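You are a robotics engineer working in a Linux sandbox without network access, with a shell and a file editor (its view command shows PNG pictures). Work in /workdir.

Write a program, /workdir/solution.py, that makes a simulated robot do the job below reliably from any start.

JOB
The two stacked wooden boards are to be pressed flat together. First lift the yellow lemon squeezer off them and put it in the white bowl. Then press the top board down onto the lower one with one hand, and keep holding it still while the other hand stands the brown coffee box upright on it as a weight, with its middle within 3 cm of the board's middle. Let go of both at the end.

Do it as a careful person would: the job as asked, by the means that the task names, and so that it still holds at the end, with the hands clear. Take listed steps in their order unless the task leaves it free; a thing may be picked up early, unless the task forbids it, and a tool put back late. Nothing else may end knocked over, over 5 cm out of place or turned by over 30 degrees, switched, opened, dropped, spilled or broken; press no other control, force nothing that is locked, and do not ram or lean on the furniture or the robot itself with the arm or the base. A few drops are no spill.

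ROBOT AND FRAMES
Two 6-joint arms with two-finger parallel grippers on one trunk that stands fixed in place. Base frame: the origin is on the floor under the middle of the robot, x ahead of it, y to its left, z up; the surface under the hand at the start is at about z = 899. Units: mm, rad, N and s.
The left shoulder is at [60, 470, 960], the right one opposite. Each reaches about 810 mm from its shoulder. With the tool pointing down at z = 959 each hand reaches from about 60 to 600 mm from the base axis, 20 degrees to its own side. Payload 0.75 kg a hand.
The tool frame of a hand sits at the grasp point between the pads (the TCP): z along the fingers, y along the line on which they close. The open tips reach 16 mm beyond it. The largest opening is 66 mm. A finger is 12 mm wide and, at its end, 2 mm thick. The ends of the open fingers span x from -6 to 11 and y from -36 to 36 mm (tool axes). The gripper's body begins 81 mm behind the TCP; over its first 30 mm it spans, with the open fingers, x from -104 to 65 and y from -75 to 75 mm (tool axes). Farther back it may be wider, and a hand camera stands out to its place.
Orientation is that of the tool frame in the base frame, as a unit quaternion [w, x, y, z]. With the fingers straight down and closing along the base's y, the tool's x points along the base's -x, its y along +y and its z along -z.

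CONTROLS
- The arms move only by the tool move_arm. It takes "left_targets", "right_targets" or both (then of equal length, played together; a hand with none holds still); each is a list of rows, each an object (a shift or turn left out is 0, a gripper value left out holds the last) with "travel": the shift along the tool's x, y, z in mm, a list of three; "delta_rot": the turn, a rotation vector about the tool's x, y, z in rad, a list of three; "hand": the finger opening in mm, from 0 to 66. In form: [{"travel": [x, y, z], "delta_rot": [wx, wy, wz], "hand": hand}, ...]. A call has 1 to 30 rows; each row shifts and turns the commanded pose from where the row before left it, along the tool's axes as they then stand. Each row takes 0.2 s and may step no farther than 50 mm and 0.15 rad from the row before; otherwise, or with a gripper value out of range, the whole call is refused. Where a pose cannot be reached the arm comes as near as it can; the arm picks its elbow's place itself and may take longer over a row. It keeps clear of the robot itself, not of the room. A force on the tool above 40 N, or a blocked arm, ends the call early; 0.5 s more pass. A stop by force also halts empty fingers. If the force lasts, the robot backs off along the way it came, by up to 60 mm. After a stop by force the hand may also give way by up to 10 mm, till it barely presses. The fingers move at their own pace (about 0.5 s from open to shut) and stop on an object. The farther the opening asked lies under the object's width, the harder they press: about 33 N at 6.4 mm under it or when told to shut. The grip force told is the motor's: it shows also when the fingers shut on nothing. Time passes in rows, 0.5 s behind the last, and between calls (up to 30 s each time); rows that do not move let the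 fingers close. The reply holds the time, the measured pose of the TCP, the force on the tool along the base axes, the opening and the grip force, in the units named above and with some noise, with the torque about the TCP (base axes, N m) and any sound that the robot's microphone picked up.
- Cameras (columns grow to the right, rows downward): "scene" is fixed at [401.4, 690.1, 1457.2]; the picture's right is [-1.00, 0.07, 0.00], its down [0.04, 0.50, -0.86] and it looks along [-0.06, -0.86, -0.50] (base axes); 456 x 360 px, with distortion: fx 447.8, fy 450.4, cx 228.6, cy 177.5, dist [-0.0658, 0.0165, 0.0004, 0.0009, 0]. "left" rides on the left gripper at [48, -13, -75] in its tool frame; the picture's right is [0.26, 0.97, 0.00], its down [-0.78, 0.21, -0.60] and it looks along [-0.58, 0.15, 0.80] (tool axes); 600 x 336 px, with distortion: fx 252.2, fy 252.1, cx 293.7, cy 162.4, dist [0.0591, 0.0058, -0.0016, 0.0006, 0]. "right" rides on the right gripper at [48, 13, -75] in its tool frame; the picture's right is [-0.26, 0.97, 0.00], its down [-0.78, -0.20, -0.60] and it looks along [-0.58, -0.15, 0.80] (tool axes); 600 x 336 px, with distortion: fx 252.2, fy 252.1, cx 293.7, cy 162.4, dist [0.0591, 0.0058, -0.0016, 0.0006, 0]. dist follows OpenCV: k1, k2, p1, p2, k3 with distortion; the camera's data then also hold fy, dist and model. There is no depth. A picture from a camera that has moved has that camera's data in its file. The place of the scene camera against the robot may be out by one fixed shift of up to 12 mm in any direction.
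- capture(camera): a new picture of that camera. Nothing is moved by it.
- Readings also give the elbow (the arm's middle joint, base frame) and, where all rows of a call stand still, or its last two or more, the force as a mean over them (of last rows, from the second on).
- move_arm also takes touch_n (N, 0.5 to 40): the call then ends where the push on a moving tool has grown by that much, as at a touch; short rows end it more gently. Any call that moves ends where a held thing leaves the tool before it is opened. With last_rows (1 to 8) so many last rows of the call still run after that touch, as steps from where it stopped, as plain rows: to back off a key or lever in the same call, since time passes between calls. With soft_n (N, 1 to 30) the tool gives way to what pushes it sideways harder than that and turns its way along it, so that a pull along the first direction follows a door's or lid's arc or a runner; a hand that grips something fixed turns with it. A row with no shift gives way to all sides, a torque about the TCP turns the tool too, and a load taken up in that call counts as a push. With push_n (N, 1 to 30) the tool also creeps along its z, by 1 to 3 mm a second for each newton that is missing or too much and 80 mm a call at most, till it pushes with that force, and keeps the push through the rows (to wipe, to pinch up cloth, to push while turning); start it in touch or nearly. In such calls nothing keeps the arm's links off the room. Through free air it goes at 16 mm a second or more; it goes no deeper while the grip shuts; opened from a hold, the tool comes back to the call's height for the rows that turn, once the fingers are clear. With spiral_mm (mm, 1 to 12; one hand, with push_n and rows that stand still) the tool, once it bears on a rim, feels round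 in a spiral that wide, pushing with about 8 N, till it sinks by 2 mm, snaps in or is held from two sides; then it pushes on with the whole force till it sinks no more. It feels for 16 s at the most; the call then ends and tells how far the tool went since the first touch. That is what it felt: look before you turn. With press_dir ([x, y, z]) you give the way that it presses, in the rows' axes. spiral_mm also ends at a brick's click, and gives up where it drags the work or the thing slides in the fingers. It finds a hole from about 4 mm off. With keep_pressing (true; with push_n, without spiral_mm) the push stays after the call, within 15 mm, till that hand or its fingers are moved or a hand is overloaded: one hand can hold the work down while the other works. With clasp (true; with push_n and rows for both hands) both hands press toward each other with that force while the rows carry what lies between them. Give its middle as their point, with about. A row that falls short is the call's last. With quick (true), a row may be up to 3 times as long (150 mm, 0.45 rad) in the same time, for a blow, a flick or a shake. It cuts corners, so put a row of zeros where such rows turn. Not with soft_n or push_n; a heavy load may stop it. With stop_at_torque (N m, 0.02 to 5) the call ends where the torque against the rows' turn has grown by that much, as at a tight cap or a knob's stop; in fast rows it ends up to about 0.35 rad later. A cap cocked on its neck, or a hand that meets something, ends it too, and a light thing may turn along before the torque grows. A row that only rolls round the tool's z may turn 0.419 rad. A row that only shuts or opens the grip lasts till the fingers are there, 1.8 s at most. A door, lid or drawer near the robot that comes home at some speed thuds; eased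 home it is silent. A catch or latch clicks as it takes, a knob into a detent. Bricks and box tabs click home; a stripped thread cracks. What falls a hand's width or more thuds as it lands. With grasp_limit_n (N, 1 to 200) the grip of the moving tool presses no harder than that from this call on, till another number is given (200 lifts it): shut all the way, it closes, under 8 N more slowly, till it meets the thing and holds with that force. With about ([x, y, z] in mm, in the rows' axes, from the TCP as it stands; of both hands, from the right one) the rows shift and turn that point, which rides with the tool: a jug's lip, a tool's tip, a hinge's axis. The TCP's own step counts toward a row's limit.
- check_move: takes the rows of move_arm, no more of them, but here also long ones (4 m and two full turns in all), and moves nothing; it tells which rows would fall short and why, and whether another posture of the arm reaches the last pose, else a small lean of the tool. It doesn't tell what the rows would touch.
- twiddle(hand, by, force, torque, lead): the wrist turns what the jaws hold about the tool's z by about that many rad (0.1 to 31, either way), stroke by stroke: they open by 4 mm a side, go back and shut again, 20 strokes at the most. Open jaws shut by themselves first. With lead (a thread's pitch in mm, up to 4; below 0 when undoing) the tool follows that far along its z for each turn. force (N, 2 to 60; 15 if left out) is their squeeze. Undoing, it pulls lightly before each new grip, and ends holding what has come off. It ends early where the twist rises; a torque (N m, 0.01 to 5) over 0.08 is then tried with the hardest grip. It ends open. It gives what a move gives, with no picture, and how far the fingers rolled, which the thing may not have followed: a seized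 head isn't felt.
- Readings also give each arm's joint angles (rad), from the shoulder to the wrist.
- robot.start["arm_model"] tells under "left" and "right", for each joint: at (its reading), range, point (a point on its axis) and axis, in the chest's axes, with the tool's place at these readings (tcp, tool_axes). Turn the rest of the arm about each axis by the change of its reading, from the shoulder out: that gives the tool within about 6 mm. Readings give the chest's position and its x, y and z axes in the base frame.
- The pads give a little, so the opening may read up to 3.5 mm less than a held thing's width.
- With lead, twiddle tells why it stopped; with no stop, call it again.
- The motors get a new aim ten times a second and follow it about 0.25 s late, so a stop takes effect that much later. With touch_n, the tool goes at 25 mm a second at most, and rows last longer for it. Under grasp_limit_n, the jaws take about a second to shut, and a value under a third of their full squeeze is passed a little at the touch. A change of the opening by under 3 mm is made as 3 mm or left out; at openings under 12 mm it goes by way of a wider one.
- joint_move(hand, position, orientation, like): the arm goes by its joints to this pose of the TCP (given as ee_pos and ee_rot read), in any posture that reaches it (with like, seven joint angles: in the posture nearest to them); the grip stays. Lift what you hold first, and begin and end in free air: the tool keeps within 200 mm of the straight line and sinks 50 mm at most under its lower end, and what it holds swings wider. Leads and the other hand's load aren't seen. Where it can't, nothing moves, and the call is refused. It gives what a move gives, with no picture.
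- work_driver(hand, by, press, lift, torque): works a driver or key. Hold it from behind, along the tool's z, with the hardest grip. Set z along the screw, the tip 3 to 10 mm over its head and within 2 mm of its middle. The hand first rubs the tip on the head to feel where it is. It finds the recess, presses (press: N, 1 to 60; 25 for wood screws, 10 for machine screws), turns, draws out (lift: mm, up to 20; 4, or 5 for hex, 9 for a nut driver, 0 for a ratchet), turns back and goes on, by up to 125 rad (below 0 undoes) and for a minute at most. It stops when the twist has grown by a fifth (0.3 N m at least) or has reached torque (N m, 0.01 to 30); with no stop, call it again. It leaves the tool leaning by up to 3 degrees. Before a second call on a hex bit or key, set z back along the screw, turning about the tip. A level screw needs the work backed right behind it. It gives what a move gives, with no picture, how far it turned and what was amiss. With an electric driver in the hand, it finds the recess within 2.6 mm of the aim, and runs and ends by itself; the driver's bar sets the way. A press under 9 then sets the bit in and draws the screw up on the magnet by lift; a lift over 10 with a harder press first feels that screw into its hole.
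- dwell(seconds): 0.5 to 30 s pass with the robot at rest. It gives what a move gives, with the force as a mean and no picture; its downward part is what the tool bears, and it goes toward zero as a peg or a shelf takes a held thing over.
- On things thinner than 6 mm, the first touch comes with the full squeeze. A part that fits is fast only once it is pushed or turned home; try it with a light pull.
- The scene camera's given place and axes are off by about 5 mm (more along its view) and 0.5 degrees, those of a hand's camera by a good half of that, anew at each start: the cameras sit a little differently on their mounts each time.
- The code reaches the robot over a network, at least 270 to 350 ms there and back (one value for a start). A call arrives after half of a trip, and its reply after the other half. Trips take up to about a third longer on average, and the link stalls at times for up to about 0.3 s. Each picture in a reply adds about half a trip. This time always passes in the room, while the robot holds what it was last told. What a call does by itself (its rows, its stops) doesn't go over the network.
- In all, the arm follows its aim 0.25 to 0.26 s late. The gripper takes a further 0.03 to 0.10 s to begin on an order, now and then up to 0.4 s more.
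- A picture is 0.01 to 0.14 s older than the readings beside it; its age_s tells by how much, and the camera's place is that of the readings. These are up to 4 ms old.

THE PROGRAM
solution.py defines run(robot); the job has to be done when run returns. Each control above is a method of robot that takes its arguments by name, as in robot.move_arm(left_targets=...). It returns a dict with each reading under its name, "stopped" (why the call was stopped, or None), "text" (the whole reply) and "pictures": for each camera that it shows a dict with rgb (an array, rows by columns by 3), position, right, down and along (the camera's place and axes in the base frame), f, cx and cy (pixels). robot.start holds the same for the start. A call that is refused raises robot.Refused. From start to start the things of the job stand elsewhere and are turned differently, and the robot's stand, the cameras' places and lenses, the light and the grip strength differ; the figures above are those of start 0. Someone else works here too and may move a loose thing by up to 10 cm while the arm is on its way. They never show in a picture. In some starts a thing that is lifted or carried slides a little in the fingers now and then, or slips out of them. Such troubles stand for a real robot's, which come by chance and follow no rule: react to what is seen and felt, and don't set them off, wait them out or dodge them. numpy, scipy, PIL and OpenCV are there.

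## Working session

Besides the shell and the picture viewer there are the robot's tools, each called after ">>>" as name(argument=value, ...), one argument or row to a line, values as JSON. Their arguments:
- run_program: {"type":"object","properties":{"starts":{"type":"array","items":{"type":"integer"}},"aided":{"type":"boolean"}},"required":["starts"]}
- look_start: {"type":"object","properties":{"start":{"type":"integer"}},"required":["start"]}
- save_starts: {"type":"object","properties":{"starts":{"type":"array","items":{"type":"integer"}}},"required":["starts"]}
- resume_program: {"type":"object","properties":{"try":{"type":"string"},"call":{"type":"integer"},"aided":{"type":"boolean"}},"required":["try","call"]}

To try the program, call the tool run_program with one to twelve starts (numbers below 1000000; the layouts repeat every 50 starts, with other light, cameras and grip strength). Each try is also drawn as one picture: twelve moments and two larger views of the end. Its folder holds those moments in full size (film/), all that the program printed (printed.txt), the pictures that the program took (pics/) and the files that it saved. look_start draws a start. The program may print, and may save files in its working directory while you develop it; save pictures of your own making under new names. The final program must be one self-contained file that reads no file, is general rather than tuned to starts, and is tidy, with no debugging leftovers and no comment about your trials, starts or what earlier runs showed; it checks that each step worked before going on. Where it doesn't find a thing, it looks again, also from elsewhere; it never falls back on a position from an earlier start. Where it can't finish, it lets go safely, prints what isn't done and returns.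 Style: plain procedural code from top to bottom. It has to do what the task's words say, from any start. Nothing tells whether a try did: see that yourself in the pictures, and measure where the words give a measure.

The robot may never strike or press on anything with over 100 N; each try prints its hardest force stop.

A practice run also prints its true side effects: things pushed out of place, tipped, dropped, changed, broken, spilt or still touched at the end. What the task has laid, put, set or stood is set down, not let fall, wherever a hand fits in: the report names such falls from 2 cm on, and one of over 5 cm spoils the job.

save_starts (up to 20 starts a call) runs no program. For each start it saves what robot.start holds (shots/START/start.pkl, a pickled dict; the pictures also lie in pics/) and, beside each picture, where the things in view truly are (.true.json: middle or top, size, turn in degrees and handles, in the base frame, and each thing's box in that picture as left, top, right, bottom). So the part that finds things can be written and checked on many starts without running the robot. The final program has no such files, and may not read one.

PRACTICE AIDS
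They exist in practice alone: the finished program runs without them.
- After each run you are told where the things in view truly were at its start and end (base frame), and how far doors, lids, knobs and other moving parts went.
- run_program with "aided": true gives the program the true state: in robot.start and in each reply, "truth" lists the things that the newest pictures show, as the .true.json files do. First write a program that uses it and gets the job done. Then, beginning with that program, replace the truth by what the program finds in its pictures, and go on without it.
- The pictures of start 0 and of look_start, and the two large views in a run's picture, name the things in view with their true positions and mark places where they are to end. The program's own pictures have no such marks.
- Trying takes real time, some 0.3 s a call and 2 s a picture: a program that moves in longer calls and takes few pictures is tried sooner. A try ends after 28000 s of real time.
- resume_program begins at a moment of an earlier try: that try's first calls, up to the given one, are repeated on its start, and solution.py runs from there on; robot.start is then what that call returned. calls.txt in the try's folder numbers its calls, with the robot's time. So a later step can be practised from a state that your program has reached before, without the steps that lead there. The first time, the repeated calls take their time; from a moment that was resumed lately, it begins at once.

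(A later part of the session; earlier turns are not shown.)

View /tmp/sheet.png

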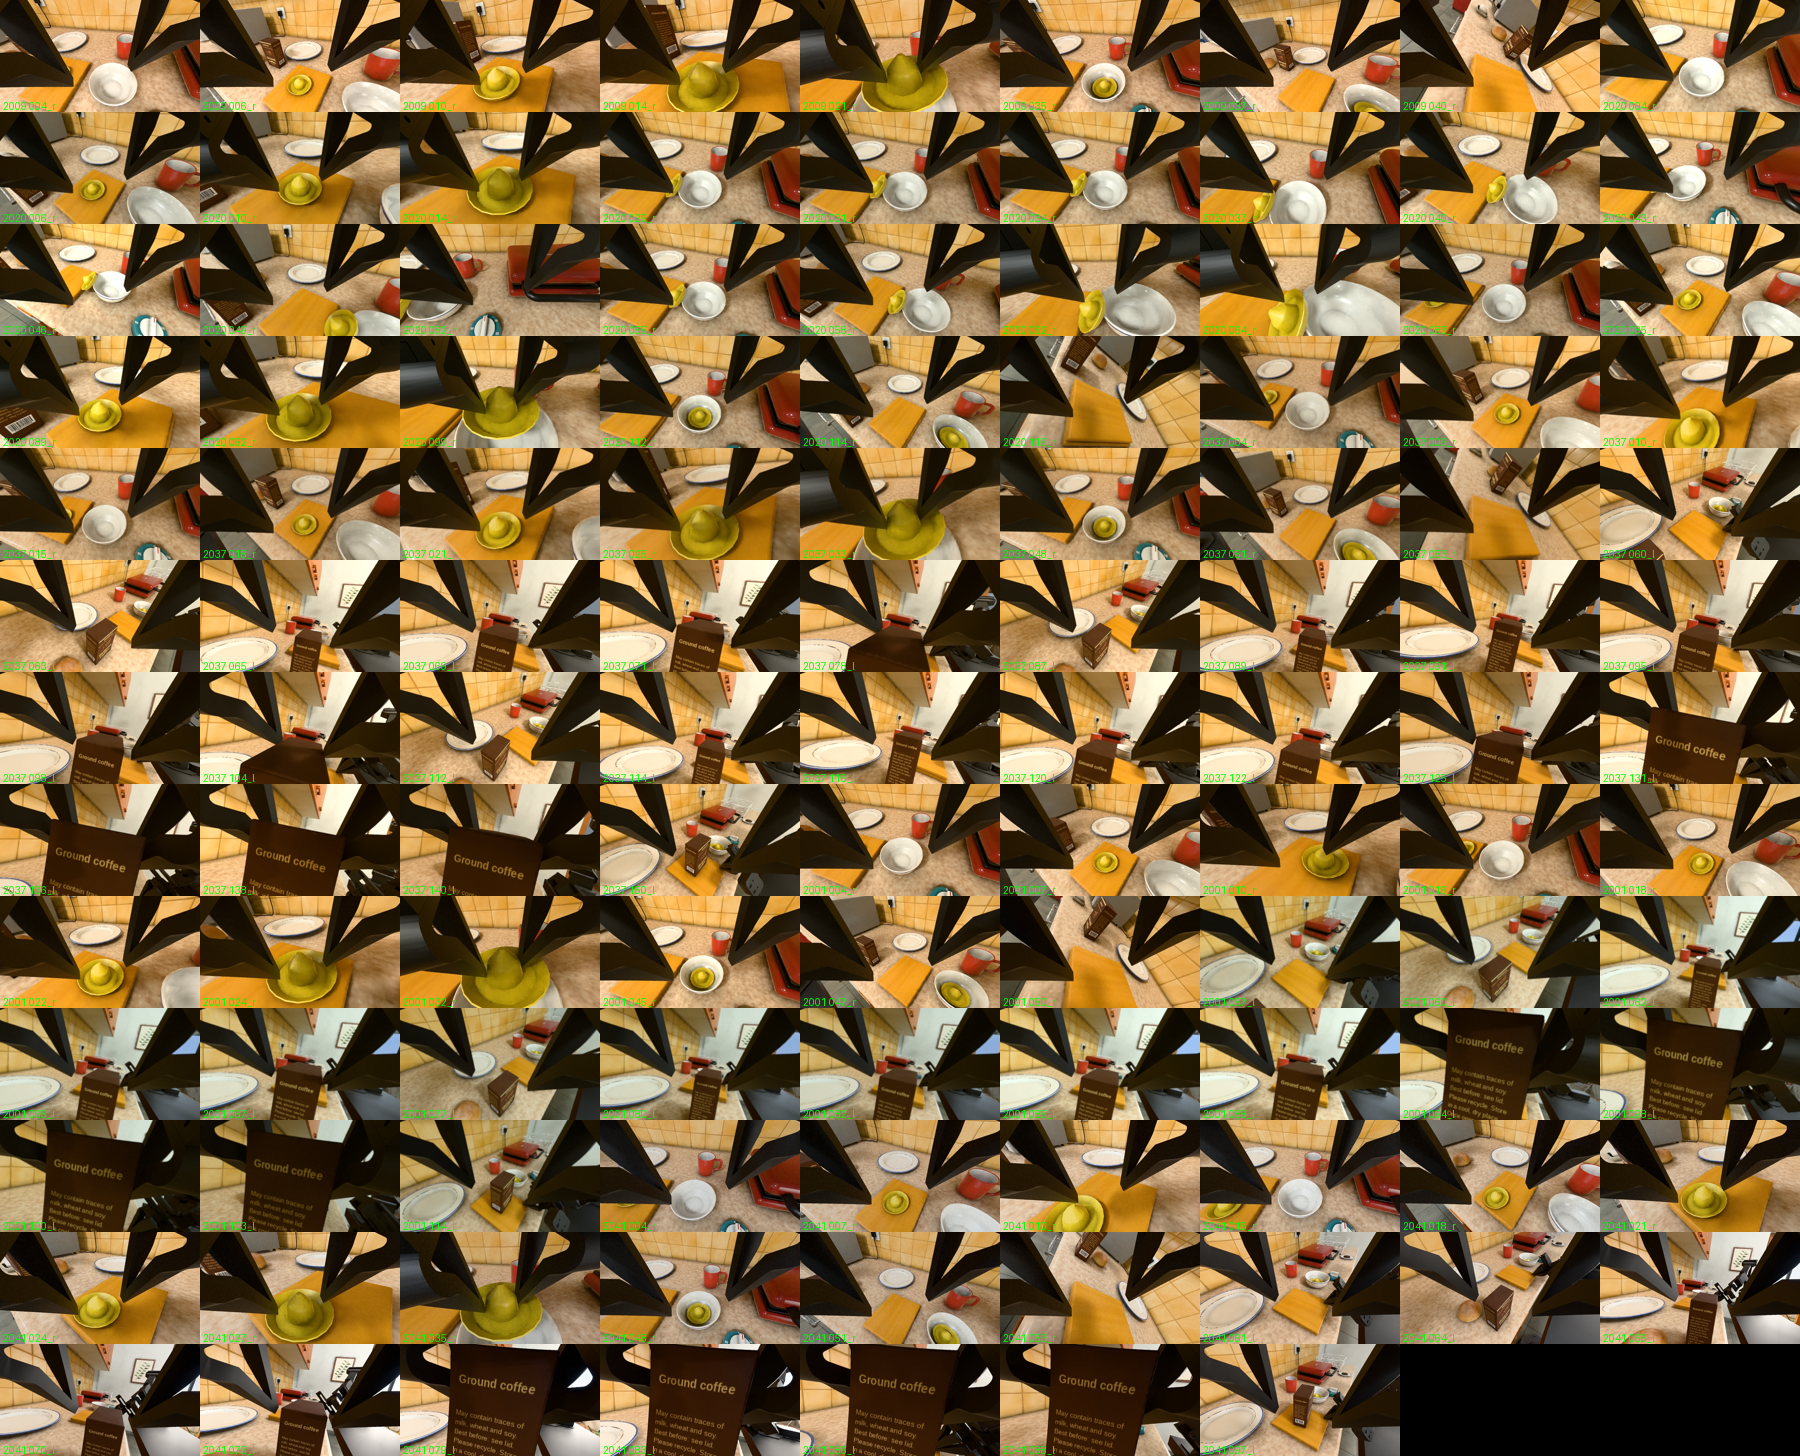

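View /tmp/ends.png

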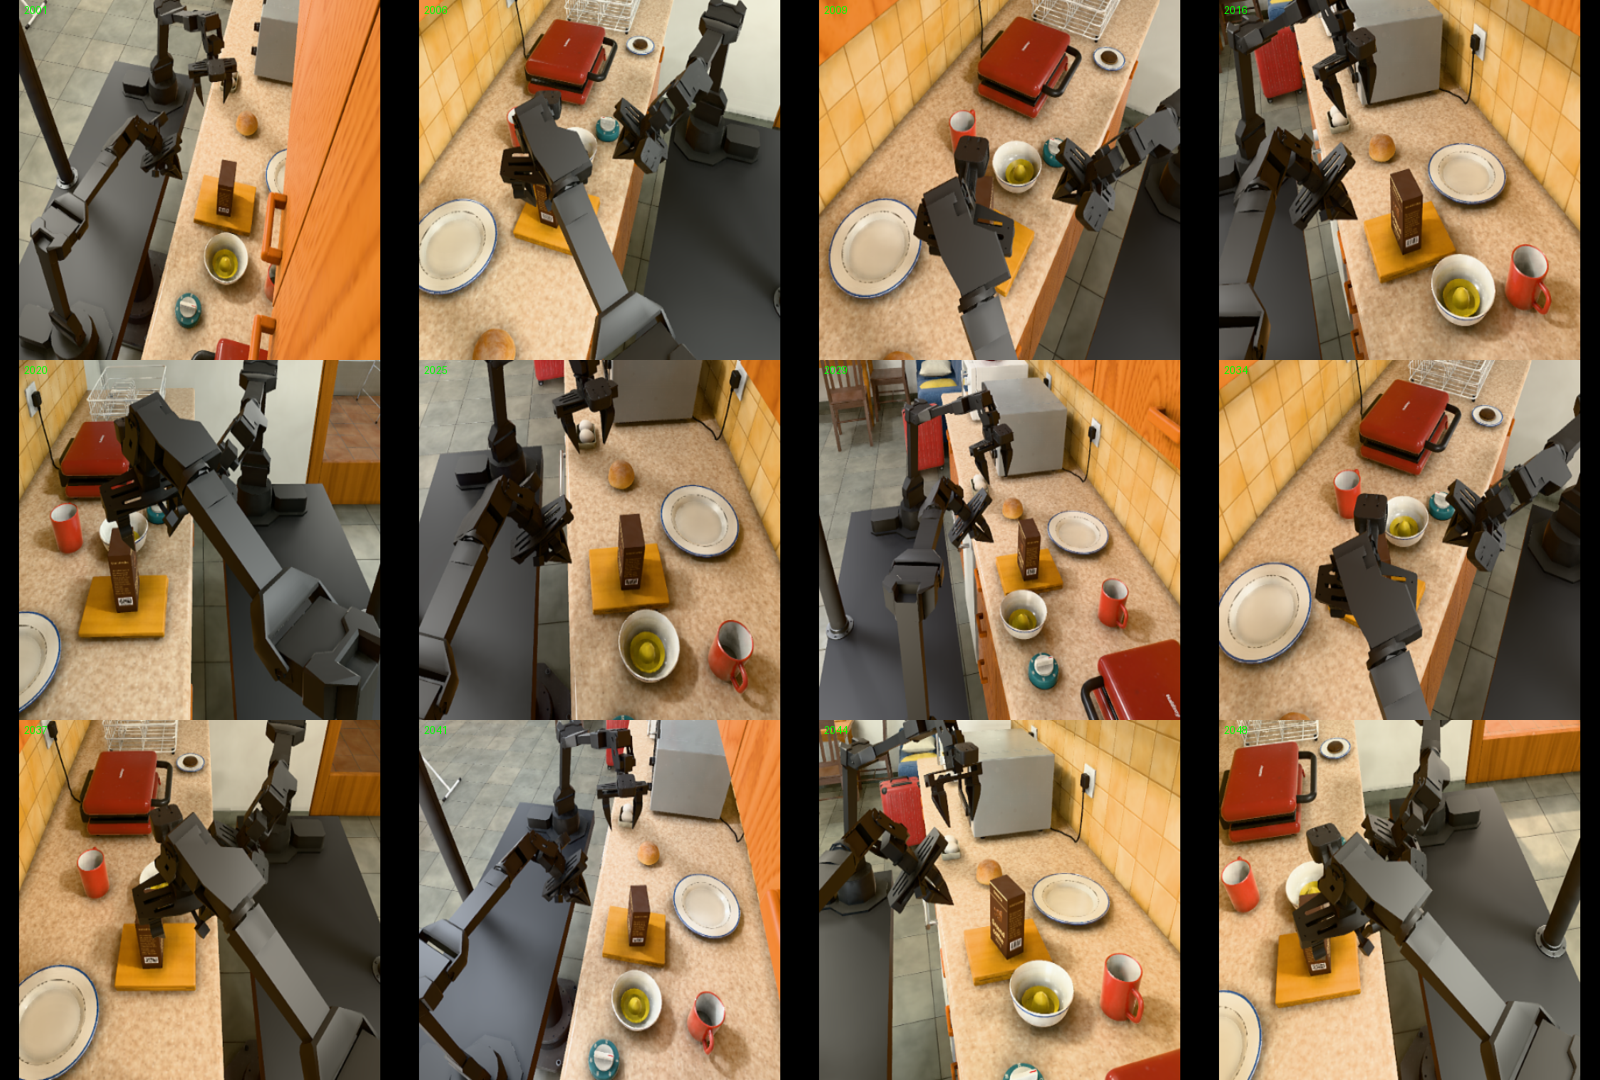

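```bash
cd /workdir && md5sum solution.py dev/main_v5.py runs/042_start44/solution.py runs/043_start2048/solution.py && grep -n 'print(\|^import\|^from\|open(' solution.py
```

```text
90d825a704cfb8b3e9df666afbc2e21f  solution.py
90d825a704cfb8b3e9df666afbc2e21f  dev/main_v5.py
90d825a704cfb8b3e9df666afbc2e21f  runs/042_start44/solution.py
90d825a704cfb8b3e9df666afbc2e21f  runs/043_start2048/solution.py
8:import itertools
10:import cv2
11:import numpy as np
12:from scipy.ndimage import map_coordinates
13:from scipy.optimize import least_squares, minimize
14:from scipy.spatial.transform import Rotation
791:        print('A move was refused:', refusal)
794:        print('Not done:', words)
```

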